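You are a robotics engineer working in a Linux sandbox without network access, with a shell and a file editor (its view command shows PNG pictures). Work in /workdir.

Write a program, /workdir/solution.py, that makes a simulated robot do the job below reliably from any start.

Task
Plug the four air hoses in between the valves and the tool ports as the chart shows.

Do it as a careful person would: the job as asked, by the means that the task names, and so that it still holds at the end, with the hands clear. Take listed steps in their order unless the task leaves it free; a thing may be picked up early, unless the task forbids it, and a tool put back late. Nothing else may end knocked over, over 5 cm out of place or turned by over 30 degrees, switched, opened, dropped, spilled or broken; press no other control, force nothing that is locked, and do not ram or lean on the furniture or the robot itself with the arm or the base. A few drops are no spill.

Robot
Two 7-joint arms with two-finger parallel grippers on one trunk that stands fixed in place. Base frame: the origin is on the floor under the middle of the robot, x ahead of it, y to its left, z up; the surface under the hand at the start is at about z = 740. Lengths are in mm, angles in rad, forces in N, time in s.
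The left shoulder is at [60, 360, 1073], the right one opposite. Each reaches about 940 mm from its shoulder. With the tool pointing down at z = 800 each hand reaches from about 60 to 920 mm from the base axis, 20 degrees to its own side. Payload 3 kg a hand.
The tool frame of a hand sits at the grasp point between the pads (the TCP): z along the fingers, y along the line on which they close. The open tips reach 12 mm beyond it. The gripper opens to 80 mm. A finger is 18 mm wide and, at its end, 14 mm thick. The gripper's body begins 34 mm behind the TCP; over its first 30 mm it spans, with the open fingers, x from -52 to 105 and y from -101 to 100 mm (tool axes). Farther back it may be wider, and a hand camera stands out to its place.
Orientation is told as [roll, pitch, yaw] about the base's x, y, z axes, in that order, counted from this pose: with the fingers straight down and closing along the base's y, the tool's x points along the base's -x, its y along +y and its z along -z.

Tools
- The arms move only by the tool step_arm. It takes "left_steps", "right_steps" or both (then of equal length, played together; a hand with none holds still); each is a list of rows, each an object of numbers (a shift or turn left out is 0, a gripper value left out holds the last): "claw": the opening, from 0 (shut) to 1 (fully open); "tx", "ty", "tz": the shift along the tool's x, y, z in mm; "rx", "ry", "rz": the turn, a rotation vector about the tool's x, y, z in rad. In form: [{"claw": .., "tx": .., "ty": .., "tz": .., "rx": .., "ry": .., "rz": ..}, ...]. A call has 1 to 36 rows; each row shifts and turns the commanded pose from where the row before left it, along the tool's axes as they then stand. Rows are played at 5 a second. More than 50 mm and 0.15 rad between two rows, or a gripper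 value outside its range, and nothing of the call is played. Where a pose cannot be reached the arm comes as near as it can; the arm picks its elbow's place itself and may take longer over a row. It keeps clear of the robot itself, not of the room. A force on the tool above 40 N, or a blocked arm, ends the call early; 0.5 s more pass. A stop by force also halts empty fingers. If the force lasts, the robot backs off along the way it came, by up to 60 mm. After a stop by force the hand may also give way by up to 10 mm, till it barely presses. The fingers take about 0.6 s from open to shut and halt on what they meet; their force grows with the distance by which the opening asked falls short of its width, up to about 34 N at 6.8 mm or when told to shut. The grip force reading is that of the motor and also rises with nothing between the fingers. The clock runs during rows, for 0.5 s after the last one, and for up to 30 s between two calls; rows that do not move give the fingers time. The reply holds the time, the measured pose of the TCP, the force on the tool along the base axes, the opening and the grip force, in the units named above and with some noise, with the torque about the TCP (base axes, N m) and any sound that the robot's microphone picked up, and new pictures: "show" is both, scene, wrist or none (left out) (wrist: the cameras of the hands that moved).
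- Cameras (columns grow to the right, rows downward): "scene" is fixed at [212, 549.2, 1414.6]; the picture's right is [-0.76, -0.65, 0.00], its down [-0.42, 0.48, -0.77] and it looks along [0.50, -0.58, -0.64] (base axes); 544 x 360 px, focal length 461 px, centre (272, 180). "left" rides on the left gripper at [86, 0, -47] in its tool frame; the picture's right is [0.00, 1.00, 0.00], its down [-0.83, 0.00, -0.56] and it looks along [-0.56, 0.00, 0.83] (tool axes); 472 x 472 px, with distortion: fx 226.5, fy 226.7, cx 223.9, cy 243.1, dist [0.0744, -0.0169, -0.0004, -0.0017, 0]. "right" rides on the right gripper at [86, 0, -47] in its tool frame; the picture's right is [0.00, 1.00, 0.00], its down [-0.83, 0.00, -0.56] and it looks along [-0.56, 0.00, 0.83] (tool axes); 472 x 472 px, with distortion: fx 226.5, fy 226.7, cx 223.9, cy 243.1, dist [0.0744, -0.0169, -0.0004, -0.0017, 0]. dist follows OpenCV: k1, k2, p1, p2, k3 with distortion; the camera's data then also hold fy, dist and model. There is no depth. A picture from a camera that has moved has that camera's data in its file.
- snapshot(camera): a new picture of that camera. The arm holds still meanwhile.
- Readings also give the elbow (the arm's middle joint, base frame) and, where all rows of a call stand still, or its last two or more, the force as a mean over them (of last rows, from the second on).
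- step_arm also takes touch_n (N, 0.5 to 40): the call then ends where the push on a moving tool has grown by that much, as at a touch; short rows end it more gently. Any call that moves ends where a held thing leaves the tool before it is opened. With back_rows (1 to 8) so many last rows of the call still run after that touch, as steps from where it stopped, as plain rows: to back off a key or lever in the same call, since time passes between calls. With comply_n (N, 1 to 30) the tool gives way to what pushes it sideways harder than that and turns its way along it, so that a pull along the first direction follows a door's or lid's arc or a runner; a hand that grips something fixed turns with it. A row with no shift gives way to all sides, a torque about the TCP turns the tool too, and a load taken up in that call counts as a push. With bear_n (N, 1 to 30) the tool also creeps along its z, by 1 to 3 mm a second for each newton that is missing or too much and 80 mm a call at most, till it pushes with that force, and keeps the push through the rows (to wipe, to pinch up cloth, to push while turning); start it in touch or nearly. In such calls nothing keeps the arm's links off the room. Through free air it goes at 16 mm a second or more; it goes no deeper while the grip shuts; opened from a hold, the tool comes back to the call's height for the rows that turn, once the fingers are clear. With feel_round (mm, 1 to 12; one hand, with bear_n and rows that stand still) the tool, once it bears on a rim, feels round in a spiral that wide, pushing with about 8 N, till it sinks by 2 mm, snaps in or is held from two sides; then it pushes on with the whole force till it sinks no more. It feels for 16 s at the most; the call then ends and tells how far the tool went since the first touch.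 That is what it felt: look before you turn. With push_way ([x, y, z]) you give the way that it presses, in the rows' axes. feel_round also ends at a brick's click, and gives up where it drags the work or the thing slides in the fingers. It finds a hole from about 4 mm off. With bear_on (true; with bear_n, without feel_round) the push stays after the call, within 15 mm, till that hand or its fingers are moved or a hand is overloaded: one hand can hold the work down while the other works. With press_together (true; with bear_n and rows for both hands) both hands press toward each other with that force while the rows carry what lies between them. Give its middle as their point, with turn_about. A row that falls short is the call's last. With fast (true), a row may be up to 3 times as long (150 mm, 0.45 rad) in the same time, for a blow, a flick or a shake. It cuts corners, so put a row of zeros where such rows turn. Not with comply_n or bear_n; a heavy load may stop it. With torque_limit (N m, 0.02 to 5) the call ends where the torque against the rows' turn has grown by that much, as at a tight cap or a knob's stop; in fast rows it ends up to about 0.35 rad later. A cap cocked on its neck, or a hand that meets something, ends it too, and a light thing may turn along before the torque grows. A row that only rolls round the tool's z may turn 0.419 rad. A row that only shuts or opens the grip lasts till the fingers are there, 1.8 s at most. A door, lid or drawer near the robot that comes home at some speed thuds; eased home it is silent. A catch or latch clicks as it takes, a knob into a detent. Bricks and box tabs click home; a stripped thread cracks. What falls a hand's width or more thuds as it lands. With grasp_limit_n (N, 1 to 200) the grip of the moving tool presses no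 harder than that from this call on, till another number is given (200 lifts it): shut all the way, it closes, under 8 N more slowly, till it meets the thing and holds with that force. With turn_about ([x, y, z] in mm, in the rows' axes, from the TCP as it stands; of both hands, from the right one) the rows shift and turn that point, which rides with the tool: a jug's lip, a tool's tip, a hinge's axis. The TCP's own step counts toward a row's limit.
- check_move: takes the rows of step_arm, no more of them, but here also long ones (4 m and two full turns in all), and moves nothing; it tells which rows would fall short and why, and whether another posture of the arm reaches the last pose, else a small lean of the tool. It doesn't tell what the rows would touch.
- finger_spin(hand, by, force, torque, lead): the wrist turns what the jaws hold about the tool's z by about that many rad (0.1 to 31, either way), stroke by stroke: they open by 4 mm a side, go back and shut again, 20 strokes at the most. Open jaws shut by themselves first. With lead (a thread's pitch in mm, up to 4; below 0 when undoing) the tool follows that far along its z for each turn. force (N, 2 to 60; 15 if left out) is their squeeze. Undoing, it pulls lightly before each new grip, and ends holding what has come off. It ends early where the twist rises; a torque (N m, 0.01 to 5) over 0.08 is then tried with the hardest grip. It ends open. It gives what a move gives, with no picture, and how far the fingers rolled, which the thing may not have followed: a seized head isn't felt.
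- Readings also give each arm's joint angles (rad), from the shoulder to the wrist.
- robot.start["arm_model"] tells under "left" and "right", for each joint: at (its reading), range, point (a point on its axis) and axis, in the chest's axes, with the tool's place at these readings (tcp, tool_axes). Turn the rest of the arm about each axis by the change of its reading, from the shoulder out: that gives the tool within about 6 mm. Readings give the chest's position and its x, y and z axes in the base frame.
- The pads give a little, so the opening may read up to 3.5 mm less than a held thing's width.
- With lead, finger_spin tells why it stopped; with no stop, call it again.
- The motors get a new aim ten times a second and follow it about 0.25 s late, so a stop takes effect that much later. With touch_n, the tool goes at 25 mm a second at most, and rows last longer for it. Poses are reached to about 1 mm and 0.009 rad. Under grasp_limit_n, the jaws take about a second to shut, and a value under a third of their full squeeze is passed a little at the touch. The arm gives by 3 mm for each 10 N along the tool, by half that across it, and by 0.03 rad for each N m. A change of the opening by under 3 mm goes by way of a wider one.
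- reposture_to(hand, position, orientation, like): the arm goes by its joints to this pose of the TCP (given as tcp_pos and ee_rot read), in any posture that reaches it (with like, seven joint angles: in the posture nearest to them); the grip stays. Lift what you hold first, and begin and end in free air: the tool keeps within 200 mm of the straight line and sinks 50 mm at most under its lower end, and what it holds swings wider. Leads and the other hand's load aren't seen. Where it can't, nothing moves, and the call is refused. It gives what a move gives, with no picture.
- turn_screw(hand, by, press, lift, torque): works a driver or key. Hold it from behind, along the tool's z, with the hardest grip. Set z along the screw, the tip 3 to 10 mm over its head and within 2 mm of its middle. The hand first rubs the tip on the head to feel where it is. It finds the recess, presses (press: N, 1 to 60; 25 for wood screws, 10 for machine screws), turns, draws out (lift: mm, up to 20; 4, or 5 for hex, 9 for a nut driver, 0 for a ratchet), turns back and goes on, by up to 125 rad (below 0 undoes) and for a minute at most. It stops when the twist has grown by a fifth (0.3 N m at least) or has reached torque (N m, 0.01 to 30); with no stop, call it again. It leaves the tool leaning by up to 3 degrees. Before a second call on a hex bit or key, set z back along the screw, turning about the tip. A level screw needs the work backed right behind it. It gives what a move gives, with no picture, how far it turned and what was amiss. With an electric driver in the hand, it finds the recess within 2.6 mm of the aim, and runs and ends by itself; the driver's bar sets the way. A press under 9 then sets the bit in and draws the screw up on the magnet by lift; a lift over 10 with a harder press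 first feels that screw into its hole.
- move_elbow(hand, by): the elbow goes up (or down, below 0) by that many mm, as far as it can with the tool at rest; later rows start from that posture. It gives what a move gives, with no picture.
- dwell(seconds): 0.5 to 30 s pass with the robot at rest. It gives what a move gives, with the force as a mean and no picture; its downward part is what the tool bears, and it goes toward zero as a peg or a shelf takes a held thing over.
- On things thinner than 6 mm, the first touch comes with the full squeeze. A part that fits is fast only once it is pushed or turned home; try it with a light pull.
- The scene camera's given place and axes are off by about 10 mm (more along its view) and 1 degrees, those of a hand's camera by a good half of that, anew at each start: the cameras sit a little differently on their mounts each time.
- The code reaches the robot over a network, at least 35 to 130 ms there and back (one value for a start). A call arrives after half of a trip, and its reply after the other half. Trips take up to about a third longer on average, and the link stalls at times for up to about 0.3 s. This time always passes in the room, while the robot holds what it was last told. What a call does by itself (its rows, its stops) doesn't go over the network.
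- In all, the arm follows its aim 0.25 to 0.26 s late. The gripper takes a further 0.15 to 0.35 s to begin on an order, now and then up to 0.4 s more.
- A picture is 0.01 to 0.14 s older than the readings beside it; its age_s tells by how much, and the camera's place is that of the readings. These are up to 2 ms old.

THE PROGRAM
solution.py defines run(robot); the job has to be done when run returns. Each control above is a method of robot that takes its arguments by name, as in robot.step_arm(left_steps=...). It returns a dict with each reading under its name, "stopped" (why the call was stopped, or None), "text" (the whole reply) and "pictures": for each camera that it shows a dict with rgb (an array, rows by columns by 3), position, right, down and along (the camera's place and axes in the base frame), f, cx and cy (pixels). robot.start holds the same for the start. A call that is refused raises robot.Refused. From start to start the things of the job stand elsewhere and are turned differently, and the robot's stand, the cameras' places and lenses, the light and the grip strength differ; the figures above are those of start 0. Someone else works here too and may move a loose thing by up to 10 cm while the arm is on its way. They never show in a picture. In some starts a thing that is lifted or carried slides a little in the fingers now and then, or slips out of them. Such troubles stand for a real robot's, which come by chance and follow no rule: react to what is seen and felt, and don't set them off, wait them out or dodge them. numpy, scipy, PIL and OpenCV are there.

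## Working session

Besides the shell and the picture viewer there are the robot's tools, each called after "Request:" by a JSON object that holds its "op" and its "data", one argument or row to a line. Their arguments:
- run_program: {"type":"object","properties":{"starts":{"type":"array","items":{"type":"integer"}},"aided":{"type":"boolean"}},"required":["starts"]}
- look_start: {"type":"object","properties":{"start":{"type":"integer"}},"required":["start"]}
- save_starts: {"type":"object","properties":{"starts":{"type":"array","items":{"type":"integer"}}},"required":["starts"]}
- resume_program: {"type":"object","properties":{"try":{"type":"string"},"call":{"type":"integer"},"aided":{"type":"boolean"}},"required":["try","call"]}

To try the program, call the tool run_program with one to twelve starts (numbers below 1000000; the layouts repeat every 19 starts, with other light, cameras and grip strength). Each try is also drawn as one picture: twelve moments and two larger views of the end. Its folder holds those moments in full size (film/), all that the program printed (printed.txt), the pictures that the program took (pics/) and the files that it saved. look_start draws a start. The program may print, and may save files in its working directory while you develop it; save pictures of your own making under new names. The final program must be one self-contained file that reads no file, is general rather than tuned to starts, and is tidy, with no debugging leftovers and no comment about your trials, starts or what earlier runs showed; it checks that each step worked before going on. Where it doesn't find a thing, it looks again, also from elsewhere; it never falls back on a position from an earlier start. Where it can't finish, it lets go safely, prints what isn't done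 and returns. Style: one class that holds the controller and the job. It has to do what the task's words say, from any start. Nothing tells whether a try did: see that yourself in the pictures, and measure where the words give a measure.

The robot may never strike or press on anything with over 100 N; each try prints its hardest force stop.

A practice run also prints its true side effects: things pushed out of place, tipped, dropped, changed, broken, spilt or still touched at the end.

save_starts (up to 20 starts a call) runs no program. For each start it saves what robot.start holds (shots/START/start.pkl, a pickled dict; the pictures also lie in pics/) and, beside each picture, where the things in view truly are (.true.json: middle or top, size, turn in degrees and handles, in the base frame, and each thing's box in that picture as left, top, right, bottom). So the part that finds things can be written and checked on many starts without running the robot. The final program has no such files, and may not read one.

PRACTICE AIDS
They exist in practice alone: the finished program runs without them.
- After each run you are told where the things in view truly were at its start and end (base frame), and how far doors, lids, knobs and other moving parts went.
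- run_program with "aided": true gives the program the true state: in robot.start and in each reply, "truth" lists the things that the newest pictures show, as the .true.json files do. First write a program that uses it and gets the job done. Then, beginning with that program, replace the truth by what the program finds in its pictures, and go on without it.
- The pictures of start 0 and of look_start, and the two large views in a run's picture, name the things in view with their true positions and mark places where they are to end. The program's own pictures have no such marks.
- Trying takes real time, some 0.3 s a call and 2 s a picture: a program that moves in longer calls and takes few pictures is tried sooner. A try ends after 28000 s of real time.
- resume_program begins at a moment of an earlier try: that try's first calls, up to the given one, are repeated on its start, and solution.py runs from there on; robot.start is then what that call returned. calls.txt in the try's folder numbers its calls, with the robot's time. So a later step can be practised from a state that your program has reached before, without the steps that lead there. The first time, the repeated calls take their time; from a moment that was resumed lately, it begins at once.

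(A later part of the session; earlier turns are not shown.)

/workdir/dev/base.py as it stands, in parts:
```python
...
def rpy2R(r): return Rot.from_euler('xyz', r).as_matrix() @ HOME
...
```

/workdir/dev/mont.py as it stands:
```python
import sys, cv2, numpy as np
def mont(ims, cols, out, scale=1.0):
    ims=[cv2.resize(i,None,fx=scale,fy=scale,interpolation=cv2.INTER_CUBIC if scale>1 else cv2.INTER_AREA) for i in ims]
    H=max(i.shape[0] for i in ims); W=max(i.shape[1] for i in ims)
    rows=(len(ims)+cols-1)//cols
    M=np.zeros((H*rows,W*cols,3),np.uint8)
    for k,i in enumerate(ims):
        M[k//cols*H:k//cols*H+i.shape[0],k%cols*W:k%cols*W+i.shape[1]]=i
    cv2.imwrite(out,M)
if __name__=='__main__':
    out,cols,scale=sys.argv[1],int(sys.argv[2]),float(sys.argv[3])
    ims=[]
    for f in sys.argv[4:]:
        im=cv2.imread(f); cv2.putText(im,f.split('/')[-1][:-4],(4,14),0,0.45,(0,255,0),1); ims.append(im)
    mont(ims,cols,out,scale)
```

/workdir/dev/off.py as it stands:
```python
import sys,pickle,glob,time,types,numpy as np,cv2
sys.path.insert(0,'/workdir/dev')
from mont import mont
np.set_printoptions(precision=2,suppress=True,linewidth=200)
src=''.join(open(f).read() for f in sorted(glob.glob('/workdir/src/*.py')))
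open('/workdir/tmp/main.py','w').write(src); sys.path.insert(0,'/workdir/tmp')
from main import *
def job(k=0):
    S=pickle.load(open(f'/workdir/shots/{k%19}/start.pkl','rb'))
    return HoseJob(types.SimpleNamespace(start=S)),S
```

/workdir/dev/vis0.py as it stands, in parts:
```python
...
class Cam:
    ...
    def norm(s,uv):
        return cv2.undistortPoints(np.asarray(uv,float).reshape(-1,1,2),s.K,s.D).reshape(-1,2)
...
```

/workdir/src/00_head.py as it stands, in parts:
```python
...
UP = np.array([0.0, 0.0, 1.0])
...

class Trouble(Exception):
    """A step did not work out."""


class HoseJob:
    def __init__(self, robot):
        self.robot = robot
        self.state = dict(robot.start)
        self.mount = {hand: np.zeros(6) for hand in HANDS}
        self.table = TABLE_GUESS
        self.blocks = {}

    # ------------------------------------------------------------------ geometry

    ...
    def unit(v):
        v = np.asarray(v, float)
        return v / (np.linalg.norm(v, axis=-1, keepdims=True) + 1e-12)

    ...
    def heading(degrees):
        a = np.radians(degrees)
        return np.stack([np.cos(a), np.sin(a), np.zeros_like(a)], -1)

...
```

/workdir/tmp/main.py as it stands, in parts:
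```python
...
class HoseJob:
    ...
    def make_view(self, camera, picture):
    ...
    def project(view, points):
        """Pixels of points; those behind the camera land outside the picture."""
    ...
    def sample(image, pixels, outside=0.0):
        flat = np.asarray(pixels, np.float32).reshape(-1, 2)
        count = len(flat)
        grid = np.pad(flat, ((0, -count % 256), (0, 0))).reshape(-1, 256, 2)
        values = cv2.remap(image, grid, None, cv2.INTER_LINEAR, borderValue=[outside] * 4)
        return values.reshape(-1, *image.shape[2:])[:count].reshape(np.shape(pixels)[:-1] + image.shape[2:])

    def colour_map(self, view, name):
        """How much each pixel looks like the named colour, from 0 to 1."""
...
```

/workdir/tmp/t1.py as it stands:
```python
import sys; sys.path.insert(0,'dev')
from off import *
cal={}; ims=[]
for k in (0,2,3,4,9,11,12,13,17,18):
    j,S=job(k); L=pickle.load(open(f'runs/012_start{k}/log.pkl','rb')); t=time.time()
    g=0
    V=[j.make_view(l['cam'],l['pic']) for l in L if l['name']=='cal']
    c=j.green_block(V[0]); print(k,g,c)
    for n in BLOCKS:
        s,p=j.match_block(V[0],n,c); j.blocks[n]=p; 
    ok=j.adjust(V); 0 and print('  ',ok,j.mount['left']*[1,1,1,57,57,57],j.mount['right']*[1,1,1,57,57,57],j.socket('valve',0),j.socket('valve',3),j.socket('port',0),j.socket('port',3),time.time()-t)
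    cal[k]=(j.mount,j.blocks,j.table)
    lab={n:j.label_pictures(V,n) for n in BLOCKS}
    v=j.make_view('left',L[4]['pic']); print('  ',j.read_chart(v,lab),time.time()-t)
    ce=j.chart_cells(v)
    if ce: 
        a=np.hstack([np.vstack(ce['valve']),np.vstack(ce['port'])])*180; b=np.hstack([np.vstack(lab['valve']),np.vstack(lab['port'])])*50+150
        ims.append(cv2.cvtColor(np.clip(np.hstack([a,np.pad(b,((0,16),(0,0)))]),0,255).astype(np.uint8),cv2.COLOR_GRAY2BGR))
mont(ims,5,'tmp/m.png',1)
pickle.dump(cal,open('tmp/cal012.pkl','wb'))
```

View /workdir/tmp/m.png

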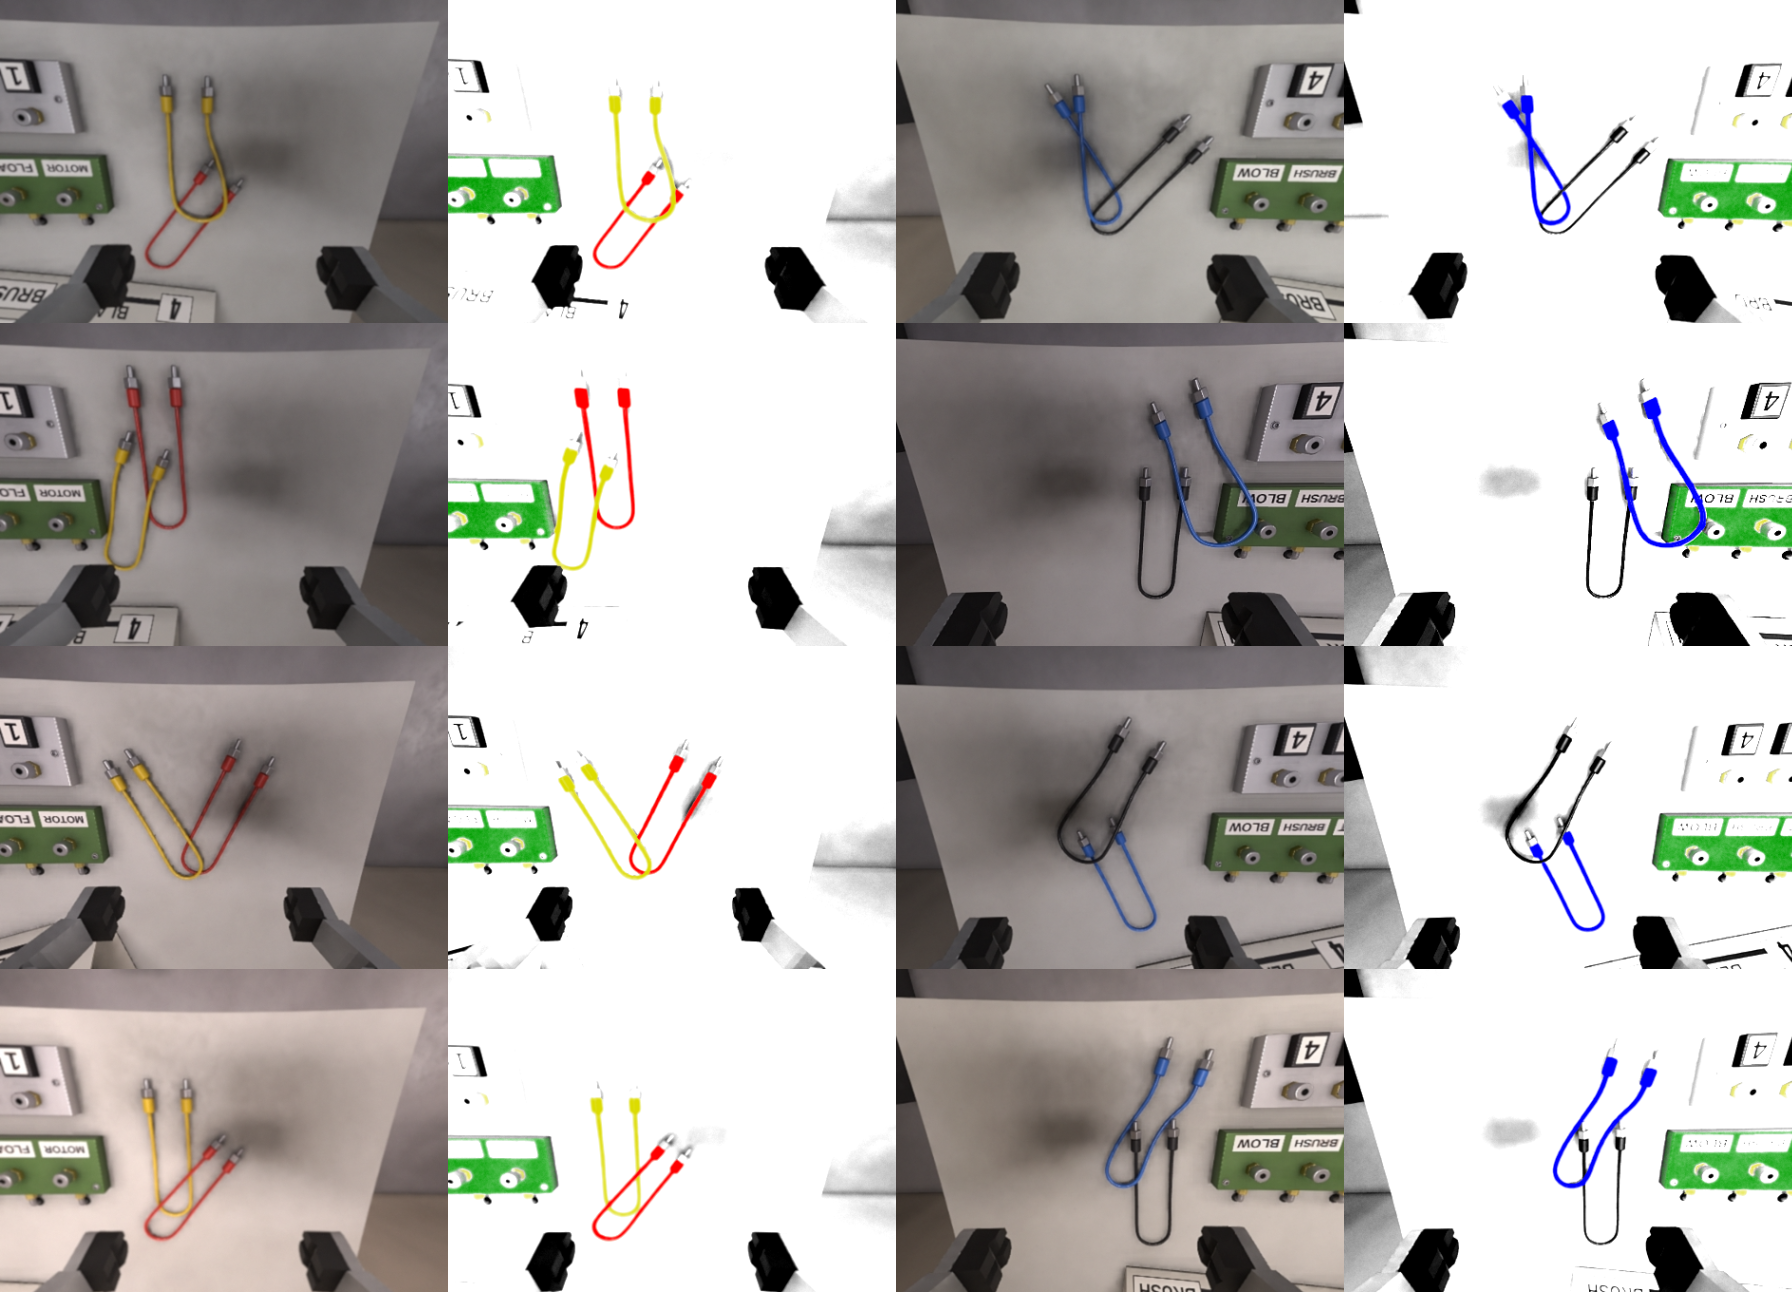

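```bash
cd /workdir; python - <<'E'
s=open('src/00_head.py').read()
s=s.replace('''

class Trouble''','''
# A plug is told by the middle of its sleeve and the direction of its tip.
TIP = 37.5
# Its outline: (along, across, towards the eye, outward along, outward across, weight, kind).
# Kind 0 is an edge of the coloured part, kind 1 one of the bare metal.
OUTLINE = np.array([(s, side * t, u, ds, side * dt, weight, kind) for side in (-1, 1) for s, t, u, ds, dt, weight, kind in (
    *((s, 7.5, 0, 0, 1, 1.0, 0) for s in (-8, -4, 0, 4, 8)),
    (10.5, 2.0, 7.2, 1, 0, 1.0, 0), (10.5, 5.0, 5.6, 1, 0, 1.0, 0), (-10.5, 5.3, 5.3, -1, 0, 1.5, 0),
    *((s, 3.0, 0, 0, 1, 0.8, 0) for s in (-15, -20, -26)),
    *((s, 8.6, 0, 0, 1, 0.6, 1) for s in (13, 17, 21)),
    *((s, 3.5, 0, 0, 1, 0.6, 1) for s in (27, 31, 35)),
    (23.5, 6.0, 5.5, 1, 0, 0.8, 1), (TIP, 1.2, 3.0, 1, 0, 0.8, 1))])


class Trouble''')
s=s.replace("        self.blocks = {}\n","        self.blocks = {}\n        self.random = np.random.default_rng(0)\n")
open('src/00_head.py','w').write(s)
E
cat > src/40_plug.py <<'E'
    # ------------------------------------------------------------------ finding plugs

    def open_sight(self, view):
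        """1 where the view is not taken up by the hand's own fingers."""
        if "open" not in view.maps:
            mask, (p, axes) = np.ones(view.rgb.shape[:2], np.float32), view.tool
            for side in (-1, 1):
                corners = [(x, side * (view.width / 2 + y), z) for x in (-11, 11)
                           for y, z in ((-3, 14), (16, 14), (-3, -14), (2, -40), (28, -40))]
                cv2.fillConvexPoly(mask, cv2.convexHull(self.project(view, p + np.array(corners) @ axes.T).astype(np.int32)), 0)
            view.maps["open"] = mask
        return view.maps["open"]

    def outline_fit(self, view, colour, centres, directions, gap):
        """For each plug pose the contrast across each edge of its outline, and whether the edge is in sight."""
        s, t, u, ds, dt, _, kind = OUTLINE.T
        sight = self.unit(centres - view.p)
        across = self.unit(np.cross(directions, sight))
        towards = np.cross(directions, across)
        slope = (directions * sight).sum(1)[:, None]
        rim = np.where(s == 10.5, u, u * ds * np.sign(slope))
        edges = centres[:, None] + s[:, None] * directions[:, None] + t[:, None] * across[:, None] + rim[..., None] * towards[:, None]
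        reach = np.maximum(gap, 0.9 * np.linalg.norm(centres - view.p, axis=1) / view.lens[0, 0])[:, None, None]
        outward = reach * (ds[:, None] * np.cross(sight, across)[:, None] + dt[:, None] * across[:, None])
        inner, outer = self.project(view, edges - outward), self.project(view, edges + outward)
        tint, grey = self.colour_map(view, colour), self.colour_map(view, "grey")
        tint_in, grey_in, grey_out = self.sample(tint, inner), self.sample(grey, inner), self.sample(grey, outer)
        metal = np.tanh(4 * abs(grey_in - grey_out) / (grey_in + grey_out + 0.2)) * (1 - 0.8 * tint_in)
        return np.where(kind == 0, tint_in - self.sample(tint, outer), metal), self.sample(self.open_sight(view), outer)

    def plug_score(self, views, colour, centres, directions, gap):
        total = weight = 0.0
        for view in views:
            contrast, in_sight = self.outline_fit(view, colour, centres, directions, gap)
            total, weight = total + (contrast * in_sight) @ OUTLINE[:, 5], weight + in_sight @ OUTLINE[:, 5]
        return total / np.maximum(weight, OUTLINE[:, 5].sum() * max(1.0, 0.7 * len(views)))

    def climb(self, score, start, spread, rounds=9):
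        """The best parameters near start, by the cross-entropy method. score also takes the edge gap."""
        mean, cover = np.array(start, float), np.diag(np.square(spread))
        for gap in np.geomspace(2.2, 0.4, rounds):
            trials = self.random.multivariate_normal(mean, cover, 300)
            best = trials[np.argsort(-score(trials, gap))[:30]]
            mean, cover = best.mean(0), 0.9 * np.cov(best.T) + 0.25 * cover
        return mean

    def refine_plug(self, views, colour, centre, direction, lying=False):
        def score(x, gap):
            directions = self.unit(x[:, 3:])
            doubt = 1e-5 * np.square(x[:, :3] - centre).sum(1)
            if lying:
                doubt += 0.002 * np.abs(x[:, 2] - self.table - 8) + 0.15 * np.abs(directions[:, 2])
            return self.plug_score(views, colour, x[:, :3], directions, gap) - doubt

        x = self.climb(score, np.r_[centre, direction], [2.0] * 3 + [0.13] * 3)
        plug = Record(colour=colour, centre=x[:3], direction=self.unit(x[3:]))
        plug.score = self.plug_score(views, colour, plug.centre[None], plug.direction[None], 1.5)[0]
        return plug

    def find_plugs(self, views, colour, low, high, lying=False):
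        """The plugs of a colour whose sleeves lie in the box from low to high, best first."""
        points = np.stack(np.meshgrid(*(np.arange(a, b, 3.5) for a, b in zip(low, high))), -1).reshape(-1, 3)
        for patch, keep in (([(0, 0)], 20000), ([(0, 0), (4, 2), (-4, -2), (2, -4), (-2, 4)], 1500)):
            votes = 0.0
            for view in views:
                pixels = self.project(view, points[:, None] + np.array(patch) @ view.axes[:, :2].T)
                in_sight = self.sample(self.open_sight(view), pixels)
                votes = votes + (self.sample(self.colour_map(view, colour), pixels) * in_sight + 0.35 * (1 - in_sight)).mean(1)
            best = np.argsort(-votes)[:keep]
            points = points[best[votes[best] > 0.5 * len(views)]]
            if not len(points):
                return []
        slopes = (0,) if lying else (-85, -65, -45, -22, 0, 25)
        directions = np.array([self.heading(a) * np.cos(e) + UP * np.sin(e) for e in np.radians(slopes)
                               for a in np.arange(0, 360, 360 / round(1 + 17 * np.cos(e)))])
        scores = np.array([self.plug_score(views, colour, points, np.tile(d, (len(points), 1)), 2.5) for d in directions])
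        plugs, top = [], scores.max(0)
        for _ in range(5):
            i = top.argmax()
            if top[i] < 0.2:
                break
            top[np.linalg.norm(points - points[i], axis=1) < 14] = 0
            plugs.append(self.refine_plug(views, colour, points[i], directions[scores[:, i].argmax()], lying))
        plugs.sort(key=lambda plug: -plug.score)
        return [plug for i, plug in enumerate(plugs)
                if all(np.linalg.norm(plug.centre - better.centre) > 13 for better in plugs[:i])]

E
cat >> dev/off.py <<'E'
from base import rpy2R
def mk(j,l):
    v=j.make_view(l['cam'],l['pic']); h=l['cam']
    v.tool=(np.array(l['st'][h+'_tcp_pos']),rpy2R(l['st'][h+'_ee_rot'])); v.width=l['st'][h+'_width']; return v
def tplugs(truth,col):
    out=[]
    for t in truth:
        if t['name']==col+' hose plug':
            a=np.radians(t['yaw']-90); e=np.radians(t['tilt'])
            d=np.array([np.cos(a)*np.sin(e),np.sin(a)*np.sin(e),-np.cos(e)])
            out.append((np.array(t['centre'])-13.5*d,d))
    return out
def draw(j,v,im,c,d,col=(0,255,0),sc=1):
    n=j.unit(np.cross(d,c-v.p))
    for s0,s1,r in ((-10.5,10.5,7.5),(10.5,23.5,8.6),(23.5,37.5,3.5)):
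        P=j.project(v,np.array([c+s0*d+r*n,c+s1*d+r*n,c+s1*d-r*n,c+s0*d-r*n]))
        cv2.polylines(im,[np.round(((P+.5)*sc-.5)*8).astype(np.int32)],True,col,1,cv2.LINE_AA,3)
def cmp(p,T):
    if not T: return 'no truth'
    c,d=min(T,key=lambda t:np.linalg.norm(t[0]-p.centre))
    return f'{p.score:.2f} e={np.round(p.centre-c,1)} a={np.degrees(np.arccos(np.clip(d@p.direction,-1,1))):.0f}'
E
sed -i 's/^for k in (0,2,3,4,9,11,12,13,17,18):/for k in (0,2,3,4,9,11,12,13,17,18):/' tmp/t1.py; python tmp/t1.py >/dev/null
cat > tmp/t3.py <<'E'
import sys; sys.path.insert(0,'dev')
from off import *
cal=pickle.load(open('tmp/cal012.pkl','rb')); ims=[]
for k in cal:
    j,S=job(k); L=pickle.load(open(f'runs/012_start{k}/log.pkl','rb')); j.mount,j.blocks,j.table=cal[k]
    for i,cols,sg in ((5,('red','yellow'),1),(11,('blue','black'),-1)):
        V=[mk(j,L[i]),mk(j,L[i+1])]
        for c in cols:
            t=time.time(); y=sorted([-45+sg*130,-45+sg*520])
            P=j.find_plugs(V,c,[540,y[0],j.table+8],[900,y[1],j.table+23],True); T=tplugs(L[i]['st']['truth'],c)
            print(k,c,f'{time.time()-t:.1f}s',' | '.join(cmp(p,T) for p in P[:3]))
E
python tmp/t3.py
```

```text
0 red 0.6s 0.76 e=[ 0.3  0.4 -0. ] a=1 | 0.76 e=[-0.4 -0.2  0.2] a=2
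0 yellow 0.5s 0.73 e=[-0.1 -0.1 -0. ] a=3 | 0.71 e=[-0.   0.2 -0.1] a=2
0 blue 0.6s 0.70 e=[-0.5  0.5  0.1] a=3 | 0.70 e=[-0.1 -0.4  0.2] a=1 | 0.43 e=[96.7 52.1 14.4] a=162
0 black 0.5s 0.62 e=[-0.1  0.3 -1.6] a=1 | 0.32 e=[-14.   48.6  -2.5] a=17 | 0.28 e=[17.8 50.6 -5.5] a=16
2 red 0.8s 0.71 e=[-0.6  1.   0.5] a=2 | 0.71 e=[-1.1  0.8  0. ] a=2 | 0.27 e=[24.4  9.6 -0.8] a=8
2 yellow 0.6s 0.59 e=[-0.4  1.9  0.6] a=2 | 0.56 e=[-0.2  1.2 -0.3] a=2
2 blue 0.9s 0.63 e=[0.4 1.1 0.6] a=5 | 0.62 e=[-0.5  0.9  0.2] a=3 | 0.33 e=[109.  -76.9  -0.8] a=169
2 black 0.5s 0.61 e=[-0.6  0.5 -0.3] a=3 | 0.56 e=[-0.2  0.7  0.1] a=3
3 red 0.6s 0.60 e=[-1.3  1.  -0.1] a=2 | 0.46 e=[-1.5  1.1  0.4] a=3 | 0.27 e=[ 36.2 -29.3  -0.5] a=171
3 yellow 0.5s 0.63 e=[-1.2 -0.1  0. ] a=3 | 0.62 e=[-0.7  0.3  0.1] a=4 | 0.28 e=[143.2  33.5   5.7] a=22
3 blue 0.8s 0.62 e=[25.5  0.2  0. ] a=177 | 0.61 e=[22.4 14.2  1.6] a=174 | 0.42 e=[190.1  56.    0.5] a=15
3 black 0.3s 0.57 e=[-2.2  0.4 -0.3] a=5 | 0.56 e=[-2.   1.3 -1.2] a=4
4 red 0.5s 0.75 e=[-0.5  1.2  0.4] a=2 | 0.74 e=[-0.7  1.4  0.7] a=2
4 yellow 0.6s 0.64 e=[-0.3  1.3  0.1] a=2 | 0.58 e=[-0.8  1.8  1.2] a=2 | 0.34 e=[ 52.5 -22.5  -2.6] a=175
4 blue 0.7s 0.73 e=[-1.  -0.9  1.8] a=2 | 0.73 e=[-0.2 -1.1  2. ] a=2 | 0.41 e=[171.7 105.9   9. ] a=135
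4 black 0.5s 0.64 e=[-0.9  0.3  0.1] a=1 | 0.35 e=[70.8 64.3 -4.1] a=130 | 0.34 e=[-4.5 62.7 -0.2] a=8
9 red 0.6s 0.74 e=[ 0.3 -0.5 -1.3] a=2 | 0.73 e=[ 0.3 -1.  -0.7] a=1 | 0.31 e=[31.7  8.2 -2.8] a=9
9 yellow 0.5s 0.74 e=[-0.6 -0.8 -0.2] a=4 | 0.72 e=[ 0.1 -1.1 -1.2] a=3 | 0.40 e=[146.6 -41.2  -1. ] a=177
9 blue 0.7s 0.70 e=[-0.4 -1.2  1.2] a=4 | 0.69 e=[-0.2 -1.2  2.4] a=3 | 0.32 e=[126.6 -48.9  -0.5] a=21
9 black 0.3s 0.58 e=[-0.9 -1.3  0.1] a=2 | 0.56 e=[ 0.1 -1.3 -0.6] a=1 | 0.30 e=[ 1.7 56.2 -2.7] a=29
11 red 0.5s 0.70 e=[-2.1 -0.6 -1.3] a=2 | 0.69 e=[-2.  -0.3 -0.7] a=1 | 0.28 e=[ 40.9 -24.9  -3.7] a=7
11 yellow 0.4s 0.64 e=[-0.9 -1.3 -0.4] a=3 | 0.63 e=[-1.9 -0.9 -0.3] a=2 | 0.27 e=[170.8  84.3  -4.6] a=86
11 blue 0.6s 0.65 e=[-1.2 -1.1  0. ] a=5 | 0.59 e=[-0.6 -0.  -0.3] a=3
11 black 0.6s 0.62 e=[-1.4 -0.6 -0.2] a=4 | 0.56 e=[-2.1 -1.5  1. ] a=2 | 0.34 e=[ 142.2 -114.1   -0.4] a=87
12 red 0.6s 0.77 e=[ 0.2 -1.1  0.9] a=1 | 0.72 e=[ 0.7 -1.   1.3] a=1 | 0.31 e=[117.4  82.7  -2.9] a=6
12 yellow 0.5s 0.74 e=[-0.2 -0.3  1. ] a=4 | 0.72 e=[ 0.4 -0.2  0.4] a=6 | 0.38 e=[131.  -99.5  -0.1] a=171
12 blue 0.9s 0.69 e=[ 0.2 -1.8  1.7] a=0 | 0.68 e=[-0.5 -1.9  2.2] a=2 | 0.39 e=[ 98.5 -16.7   0.6] a=23
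12 black 0.6s 0.68 e=[0.  0.  0.2] a=2 | 0.65 e=[ 0.3 -0.1  0.2] a=4
13 red 0.4s 0.58 e=[-0.3 -0.1 -2.1] a=0 | 0.56 e=[-1.7 -0.8 -0.6] a=1 | 0.26 e=[ 135.5 -107.1   -4.1] a=161
13 yellow 0.3s 0.55 e=[-1.  -1.1 -0.6] a=3 | 0.54 e=[-1.6 -0.9 -0.9] a=3
13 blue 0.6s 0.71 e=[-1.7 -1.1  1.5] a=4 | 0.71 e=[-1.2 -1.1  1.9] a=3 | 0.37 e=[109.8  -9.8  -1.6] a=159
13 black 0.4s 0.63 e=[-1.2 -0.8 -0.6] a=2 | 0.57 e=[-1.9 -0.9 -0.3] a=3
17 red 0.5s 0.77 e=[-0.9  0.9  1.9] a=1 | 0.77 e=[-0.7  1.   1. ] a=2 | 0.28 e=[45.9 -4.4 -1. ] a=8
17 yellow 0.7s 0.68 e=[-1.2  1.4  1.5] a=2 | 0.67 e=[-1.3  1.   2.3] a=2
17 blue 0.9s 0.68 e=[-0.4  0.2  1.1] a=3 | 0.65 e=[-1.   0.8  0.7] a=3 | 0.35 e=[83.3 24.2 -0.5] a=176
17 black 0.4s 0.55 e=[-0.3  0.6 -1. ] a=4 | 0.52 e=[ 0.4  0.9 -2.1] a=2 | 0.28 e=[66.7 48.6 -1.9] a=177
18 red 0.7s 0.80 e=[-1.8  0.4  0.9] a=1 | 0.80 e=[-2.2 -0.5  0.8] a=2 | 0.36 e=[129.8 -43.   -4.1] a=7
18 yellow 0.5s 0.76 e=[-1.7 -0.   1.9] a=5 | 0.73 e=[-2.2 -0.7  1.3] a=2 | 0.29 e=[115.   -6.   -2.4] a=168
18 blue 0.7s 0.63 e=[-1.2 -0.8  0.1] a=3 | 0.63 e=[-1.1 -1.1  0.2] a=3 | 0.33 e=[170.4  -2.8  -5.2] a=172
18 black 0.3s 0.50 e=[-1.4 -1.4 -1.8] a=3 | 0.47 e=[ 0.   0.7 -3.9] a=4 | 0.30 e=[13.8 -0.4 -4. ] a=2
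```

```bash
cd /workdir; ls src tmp | head -60
cat > tmp/t4.py <<'E'
import sys; sys.path.insert(0,'dev')
from off import *
cal=pickle.load(open('tmp/cal012.pkl','rb')); ims=[]
j,S=job(0); j.mount,j.blocks,j.table=cal[0]
for r in ('006','007','008','009','010'):
    L=pickle.load(open(f'runs/{r}_start0/log.pkl','rb'))
    for i,l in enumerate(L):
        v=mk(j,l); T=[t for t in l['st'].get('truth',[]) if t['name']=='red hose plug']
        print(r,i,l['cam'],v.tool[0],round(v.width,1),[(t['centre'],t['yaw'],t['tilt']) for t in T])
L=pickle.load(open(f'runs/006_start0/log.pkl','rb'))
for i in (1,2,3,5):
    v=mk(j,L[i]); sc=3
    im=cv2.resize(v.rgb[...,::-1],None,fx=sc,fy=sc,interpolation=cv2.INTER_CUBIC)
    for c,d in tplugs(L[i]['st']['truth'],'red'): draw(j,v,im,c,d,sc=sc)
    ims.append(im[750:1400,430:820])
mont(ims,4,'tmp/m.png',1)
E
python tmp/t4.py
```

```text
src:
00_head.py
20_cam.py
30_survey.py
40_plug.py

tmp:
a.png
b.png
cal0.pkl
cal012.pkl
h.png
m.png
m0.png
m2.png
m3.png
main.py
scene_a.png
scene_b.png
t.py
t1.py
t2.py
t3.py
v1.py
v2.py
v3.py
006 0 left [611.6 353.4 798.7] 35.6 [([602.0, 346.0, 748.0], -67.0, 90), ([650.0, 267.0, 748.0], -54.0, 90)]
006 1 left [614.7 349.6 755.4] 15.0 [([602.0, 345.0, 748.0], -70.0, 90), ([650.0, 267.0, 748.0], -54.0, 90)]
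006 2 left [614.3 351.8 847.7] 15.0 [([601.0, 347.0, 840.0], -70.0, 90), ([639.0, 267.0, 749.0], -53.0, 89)]
006 3 left [652.7  98.2 979.7] 14.7 [([660.0, 96.0, 966.0], -103.0, 1), ([660.0, 20.0, 891.0], -99.0, 13)]
006 4 right [ 618.8 -150.3  900.1] 79.9 [([660.0, 96.0, 966.0], -103.0, 1), ([659.0, 23.0, 891.0], -99.0, 13)]
006 5 left [651.9 -17.1 840.3] 14.7 [([659.0, -19.0, 827.0], -102.0, 1), ([648.0, -69.0, 798.0], -102.0, 12)]
006 6 right [ 620.1 -249.7  951.4] 79.9 [([659.0, -19.0, 827.0], -102.0, 1), ([648.0, -69.0, 798.0], -102.0, 12)]
007 0 left [646.  -18.1 830.4] 15.0 [([654.0, -20.0, 816.0], -102.0, 1), ([647.0, -68.0, 797.0], -101.0, 9)]
007 1 left [644.7 -18.  809.7] 14.9 [([652.0, -20.0, 796.0], -102.0, 0), ([647.0, -67.0, 796.0], -101.0, 0)]
007 2 right [ 619.5 -249.7  951.8] 79.9 [([652.0, -20.0, 796.0], -102.0, 0), ([647.0, -67.0, 796.0], -101.0, 0)]
007 3 left [589.2  -2.5 865.7] 35.7 [([652.0, -20.0, 796.0], -102.0, 1), ([647.0, -67.0, 796.0], -101.0, 0)]
007 4 right [ 620.  -249.8  951.4] 79.9 [([652.0, -20.0, 796.0], -102.0, 1), ([647.0, -67.0, 796.0], -101.0, 0)]
008 0 right [ 620.  -249.7  951.4] 79.9 [([652.0, -20.0, 796.0], -102.0, 1), ([647.0, -67.0, 796.0], -101.0, 0)]
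008 1 right [ 620.  -249.8  951.4] 79.9 [([652.0, -20.0, 796.0], -102.0, 1), ([648.0, -67.0, 797.0], -101.0, 5)]
008 2 right [ 620.  -249.8  951.4] 79.9 [([652.0, -20.0, 796.0], -102.0, 1), ([650.0, -68.0, 798.0], -101.0, 11)]
008 3 right [ 620.  -249.7  951.4] 79.9 [([652.0, -20.0, 796.0], -102.0, 2), ([651.0, -68.0, 798.0], -99.0, 19)]
009 0 left [647.8 -17.5 836.2] 14.9 [([655.0, -20.0, 822.0], -103.0, 1), ([647.0, -69.0, 797.0], -101.0, 10)]
009 1 left [642.2 -17.8 836.1] 14.9 [([650.0, -20.0, 822.0], -102.0, 1), ([647.0, -69.0, 797.0], -101.0, 10)]
009 2 left [644.2 -14.5 836. ] 14.9 [([652.0, -17.0, 822.0], -102.0, 0), ([647.0, -68.0, 797.0], -101.0, 9)]
009 3 left [645.3 -20.2 838.1] 14.8 [([653.0, -22.0, 824.0], -102.0, 0), ([647.0, -69.0, 798.0], -101.0, 11)]
009 4 left [648.5 -18.4 836.3] 14.8 [([656.0, -21.0, 822.0], -102.0, 1), ([648.0, -69.0, 797.0], -102.0, 10)]
009 5 left [641.8 -19.1 835.9] 14.8 [([649.0, -21.0, 822.0], -102.0, 1), ([647.0, -69.0, 797.0], -101.0, 10)]
009 6 left [644.8 -12.2 836.4] 14.8 [([652.0, -14.0, 823.0], -102.0, 0), ([647.0, -68.0, 797.0], -101.0, 8)]
009 7 left [649.8 -19.8 836.6] 14.8 [([657.0, -22.0, 823.0], -103.0, 0), ([648.0, -69.0, 797.0], -101.0, 11)]
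009 8 left [639.8 -17.  837.8] 14.8 [([647.0, -19.0, 824.0], -103.0, 1), ([647.0, -69.0, 797.0], -101.0, 10)]
009 9 left [644.2 -12.7 836.3] 14.8 [([652.0, -15.0, 822.0], -102.0, 0), ([647.0, -68.0, 797.0], -101.0, 8)]
009 10 left [651.1 -15.8 835.8] 14.8 [([658.0, -18.0, 822.0], -102.0, 0), ([648.0, -68.0, 797.0], -102.0, 9)]
010 0 left [644.5 -18.3 830.1] 14.9 [([652.0, -20.0, 816.0], -102.0, 1), ([647.0, -68.0, 797.0], -101.0, 8)]
010 1 left [644.3 -17.8 829.3] 14.8 [([651.0, -20.0, 816.0], -102.0, 0), ([647.0, -68.0, 797.0], -101.0, 7)]
010 2 left [644.  -17.7 830.2] 14.8 [([652.0, -20.0, 816.0], -102.0, 0), ([647.0, -68.0, 797.0], -101.0, 7)]
010 3 left [644.2 -17.9 829.9] 14.8 [([652.0, -20.0, 816.0], -102.0, 0), ([647.0, -68.0, 797.0], -101.0, 8)]
010 4 left [645.2 -17.7 830.1] 14.8 [([653.0, -20.0, 816.0], -102.0, 0), ([647.0, -68.0, 797.0], -101.0, 7)]
010 5 left [644.3 -17.8 829.3] 14.8 [([652.0, -20.0, 815.0], -102.0, 1), ([647.0, -68.0, 797.0], -101.0, 7)]
010 6 left [644.3 -17.8 829.3] 14.8 [([652.0, -20.0, 815.0], -102.0, 1), ([647.0, -68.0, 797.0], -101.0, 7)]
```

View /workdir/tmp/m.png

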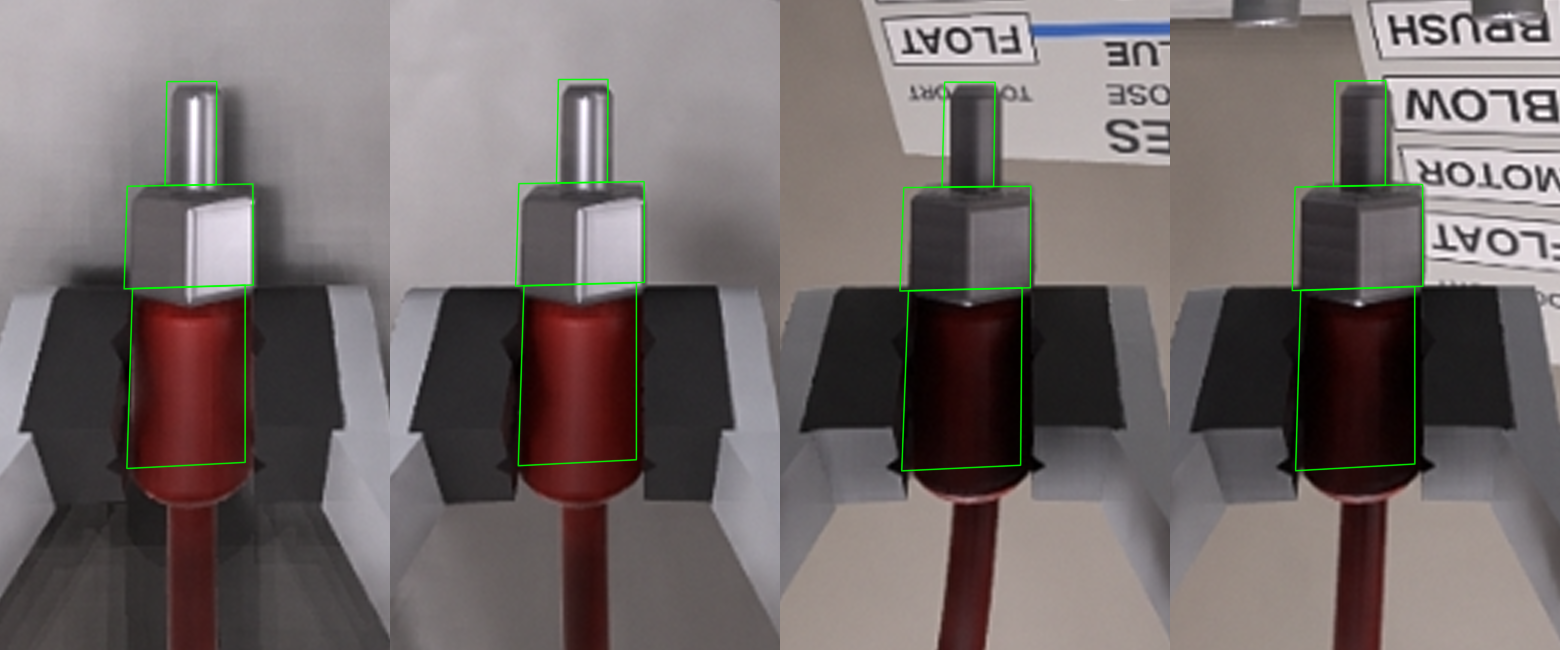

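```bash
cd /workdir; cat > tmp/t5.py <<'E'
import sys; sys.path.insert(0,'dev')
from off import *
cal=pickle.load(open('tmp/cal012.pkl','rb')); ims=[]
j,S=job(0); j.mount,j.blocks,j.table=cal[0]
def held(v,colour,start):
    p,R=v.tool
    def pose(x):
        a=x[:,3]; d=np.c_[np.sin(a),x[:,4],np.cos(a)]; return p+x[:,:3]@R.T, j.unit(d)@R.T
    def score(x,gap):
        return j.plug_score([v],colour,*pose(x),gap)-0.01*x[:,1]**2-10*x[:,4]**2
    x=j.climb(score,start,[3,.5,3,.15,.015],14)
    c,d=pose(x[None]); return x,c[0],d[0],j.plug_score([v],colour,c,d,1.0)[0]
for r,I in (('006',(1,2,3,5)),('007',(0,)),('009',(0,3,6)),('010',(0,5))):
    L=pickle.load(open(f'runs/{r}_start0/log.pkl','rb'))
    for i in I:
        v=mk(j,L[i]); p,R=v.tool
        T=[t for t in L[i]['st']['truth'] if t['name']=='red hose plug'][0]; c,d=tplugs([T],'red')[0]
        if T['tilt']<5: d=np.array([0,0,-1.]); c=np.array(T['centre'])-13.5*d
        out=[]
        for st in ([-3,0,5,.8,0],[0,0,0,.6,0],[-6,0,8,1,0]):
            x,c1,d1,s=held(v,'red',st); out.append(f'{s:.2f} phi={np.degrees(x[3]):.1f} tip err {np.round(c1+TIP*d1-c-TIP*d,1)}')
        print(r,i,'true',(c-p)@R,f'{np.degrees(np.arctan2(d@R[:,0],d@R[:,2])):.1f}',' | '.join(out))
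L=pickle.load(open(f'runs/007_start0/log.pkl','rb'))
t=time.time()
for p in j.find_plugs([mk(j,L[3]),mk(j,L[4])],'red',[560,-130,750],[750,80,850]): print(p.score,p.centre,p.direction)
print(time.time()-t)
E
python tmp/t5.py
```

```text
006 1 true [-4.92 -0.02  5.52] 48.2 0.35 phi=39.1 tip err [ 2.3  1.4 -9.2] | 0.35 phi=39.4 tip err [ 2.3  1.5 -8.9] | 0.35 phi=39.3 tip err [ 2.4  1.3 -9.1]
006 2 true [-4.7   0.02  6.14] 47.8 0.34 phi=45.3 tip err [ 0.6  0.6 -2. ] | 0.34 phi=45.1 tip err [ 0.6  0.6 -2. ] | 0.34 phi=45.1 tip err [ 0.6  0.6 -2. ]
006 3 true [-4.94 -0.23  5.8 ] 48.1 0.38 phi=47.7 tip err [ 3.2 -0.3  0.6] | 0.38 phi=47.4 tip err [ 3.4 -0.3  0.6] | 0.38 phi=47.3 tip err [ 3.4 -0.3  0.6]
006 5 true [-5.04 -0.01  5.35] 48.3 0.38 phi=47.6 tip err [ 3.4 -0.2  0.8] | 0.38 phi=47.7 tip err [ 3.2 -0.2  0.8] | 0.39 phi=47.4 tip err [ 3.5 -0.2  0.8]
007 0 true [-4.81  0.2   6.73] 48.2 0.43 phi=46.9 tip err [ 2.4 -0.   1.3] | 0.43 phi=47.4 tip err [ 2.5 -0.   1.4] | 0.43 phi=47.1 tip err [2.5 0.1 1.4]
009 0 true [-4.55 -0.51  6.13] 48.2 0.42 phi=45.8 tip err [4.1 0.  1.3] | 0.42 phi=46.3 tip err [4.  0.  1.3] | 0.41 phi=46.9 tip err [3.6 0.2 1.3]
009 3 true [-4.81  0.24  6.3 ] 48.3 0.40 phi=45.7 tip err [ 4.3 -0.8  1.3] | 0.39 phi=46.0 tip err [ 4.  -0.7  1.2] | 0.39 phi=45.7 tip err [ 4.2 -0.8  1.2]
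009 6 true [-5.01  0.11  5.47] 48.3 0.37 phi=46.9 tip err [ 3.5 -0.5  0.8] | 0.37 phi=47.1 tip err [ 3.4 -0.5  0.7] | 0.36 phi=47.1 tip err [ 3.6 -0.6  0.8]
010 0 true [-4.68  0.28  6.13] 48.2 0.40 phi=46.8 tip err [ 3.  -0.1  1. ] | 0.39 phi=47.3 tip err [ 3.  -0.3  1.2] | 0.40 phi=47.1 tip err [ 2.7 -0.1  1. ]
010 5 true [-4.73 -0.15  6.51] 48.3 0.42 phi=45.8 tip err [3.3 0.1 1.2] | 0.42 phi=46.6 tip err [3.  0.1 1.2] | 0.42 phi=46.1 tip err [3.  0.2 1.1]
0.7261785767098993 [648.24 -66.36 809.62] [-0.02  0.02 -1.  ]
0.6231791478240435 [653.33 -19.54 809.58] [-0.07  0.02 -1.  ]
0.353626313524231 [674.52 -26.39 807.11] [ 0.36 -0.13 -0.92]
1.0150001049041748
```

```bash
cd /workdir; df -h . | tail -1; cat dev/e8.py | head -60; cat runs/010_start0/printed.txt | head -40; cat runs/010_start0/calls.txt | tail -12 | cut -c1-260
```

```text
/dev/vda        252G  1.7G   80G   3% /
def run(robot):
    b = B(robot)
    for h,p,R in (('left',[652,40,830],frame([0,0,-1],az(160),48)),('left',[765,-164,830],frame([0,0,-1],az(80),48)),('right',[652,-140,830],frame([0,0,-1],az(205),48)),('right',[652,40,830],frame([0,0,-1],az(285),48))):
        rows=b.rows(h,[(p,R)],v=400,w=1)
        t=time.time(); r=robot.check_move(**{h+'_steps':rows}); print({k:v for k,v in r.items()},time.time()-t)
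    b.go('right',[652,-140,950],frame([0,0,-1],az(205),48))
    r=b.go('right',[652,-140,850],frame([0,0,-1],az(205),55)); print([l for l in r['text'].split('\n') if not l.startswith(('left_','right_','chest'))])
    r=b.go('right',[652,-140,850],frame([0,0,-1],az(205),65)); print([l for l in r['text'].split('\n') if not l.startswith(('left_','right_','chest'))])
    r=b.go('right',[652,-140,950],frame([0,0,-1],az(270),48),show='wrist'); print(r['pictures'].keys())
['clock: 39.8', 'the left tool went since the first touch: [-3.2, 0.6, -6.6]', 'stopped in row 4 (left hand): it sank and bears again, or is held from two sides; the commanded pose is now the measured one'] ['left_mean force', 'right_mean force', "left joints allow a turn about the tool's z of", 'the left tool went since the first touch', 'stopped in row 4 (left hand)'] 5.199999999999996
(2.5, 0) from [ 2.7 -0.7  0.3] to [ 0.   0.1 -9.9] F [0.6, -0.7, -1.0] stopped in row 4 (left hand): it sank and bears again, or is held from two sides; the commanded pose is now the measured one None plug-tcp [  7.5  -1.7 -14.1] 1
['clock: 45.6', 'the left tool went since the first touch: [1.7, 0.4, -6.5]', 'stopped in row 4 (left hand): it sank and bears again, or is held from two sides; the commanded pose is now the measured one'] ['left_mean force', 'right_mean force', "left joints allow a turn about the tool's z of", 'the left tool went since the first touch', 'stopped in row 4 (left hand)'] 3.200000000000003
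(-2.5, 0) from [-2.9 -0.1 -0.5] to [-1.   0.3 -9.8] F [1.3, -0.3, 1.0] stopped in row 4 (left hand): it sank and bears again, or is held from two sides; the commanded pose is now the measured one None plug-tcp [  6.7  -2.2 -13.3] 0
['clock: 53.5', 'the left tool went since the first touch: [-0.6, -2.6, -7.0]', 'stopped in row 4 (left hand): it sank and bears again, or is held from two sides; the commanded pose is now the measured one'] ['left_mean force', 'right_mean force', "left joints allow a turn about the tool's z of", 'the left tool went since the first touch', 'stopped in row 4 (left hand)'] 5.200000000000003
(0, 3) from [-0.5  3.5  0.4] to [ -1.    0.4 -10.2] F [0.3, -0.1, -0.1] stopped in row 4 (left hand): it sank and bears again, or is held from two sides; the commanded pose is now the measured one None plug-tcp [  8.   -2.3 -14.2] 0
['clock: 62.2', 'the left tool went since the first touch: [-1.7, 3.2, -7.7]', 'stopped in row 4 (left hand): it sank and bears again, or is held from two sides; the commanded pose is now the measured one'] ['left_mean force', 'right_mean force', "left joints allow a turn about the tool's z of", 'the left tool went since the first touch', 'stopped in row 4 (left hand)'] 6.0
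(0, -3) from [ 1.4 -2.8 -0.3] to [ -0.7   0.1 -11. ] F [1.6, 0.3, 0.6] stopped in row 4 (left hand): it sank and bears again, or is held from two sides; the commanded pose is now the measured one None plug-tcp [  7.8  -2.1 -13.9] 0
['clock: 70.3', 'the left tool went since the first touch: [-3.5, -2.9, -7.9]', 'stopped in row 4 (left hand): it sank and bears again, or is held from two sides; the commanded pose is now the measured one'] ['left_mean force', 'right_mean force', "left joints allow a turn about the tool's z of", 'the left tool went since the first touch', 'stopped in row 4 (left hand)'] 5.5
(3, 3) from [ 3.1  4.  -0.1] to [ -0.7   0.3 -11.1] F [0.7, -0.7, -0.2] stopped in row 4 (left hand): it sank and bears again, or is held from two sides; the commanded pose is now the measured one None plug-tcp [  7.8  -2.3 -14.1] 0
['clock: 78.8', 'the left tool went since the first touch: [2.8, -0.1, -8.1]', 'stopped in row 4 (left hand): it sank and bears again, or is held from two sides; the commanded pose is now the measured one'] ['left_mean force', 'right_mean force', "left joints allow a turn about the tool's z of", 'the left tool went since the first touch', 'stopped in row 4 (left hand)'] 5.799999999999997
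(-4, 0) from [-3.7  0.6  0. ] to [ -0.8   0.3 -11.1] F [1.0, -0.7, -0.2] stopped in row 4 (left hand): it sank and bears again, or is held from two sides; the commanded pose is now the measured one None plug-tcp [  7.7  -2.2 -14.3] 1
    {'name': 'red hose plug', 'centre': [652.0, -20.0, 815.0], 'yaw': -102.0, 'tilt': 1, 'foot_top_z': [791.0, 840.0]}
    {'name': 'red hose plug', 'centre': [647.0, -68.0, 797.0], 'yaw': -101.0, 'tilt': 7, 'foot_top_z': [772.0, 822.0]}
[644.3 -17.8 829.3]
44 63.3 s snapshot
45 64.1 s step_arm
46 64.8 s step_arm
47 70.3 s step_arm
48 71.4 s step_arm
49 71.5 s snapshot
50 72.2 s step_arm
51 73.0 s step_arm
52 78.8 s step_arm
53 80.0 s step_arm
54 80.0 s snapshot
55 80.0 s snapshot
```

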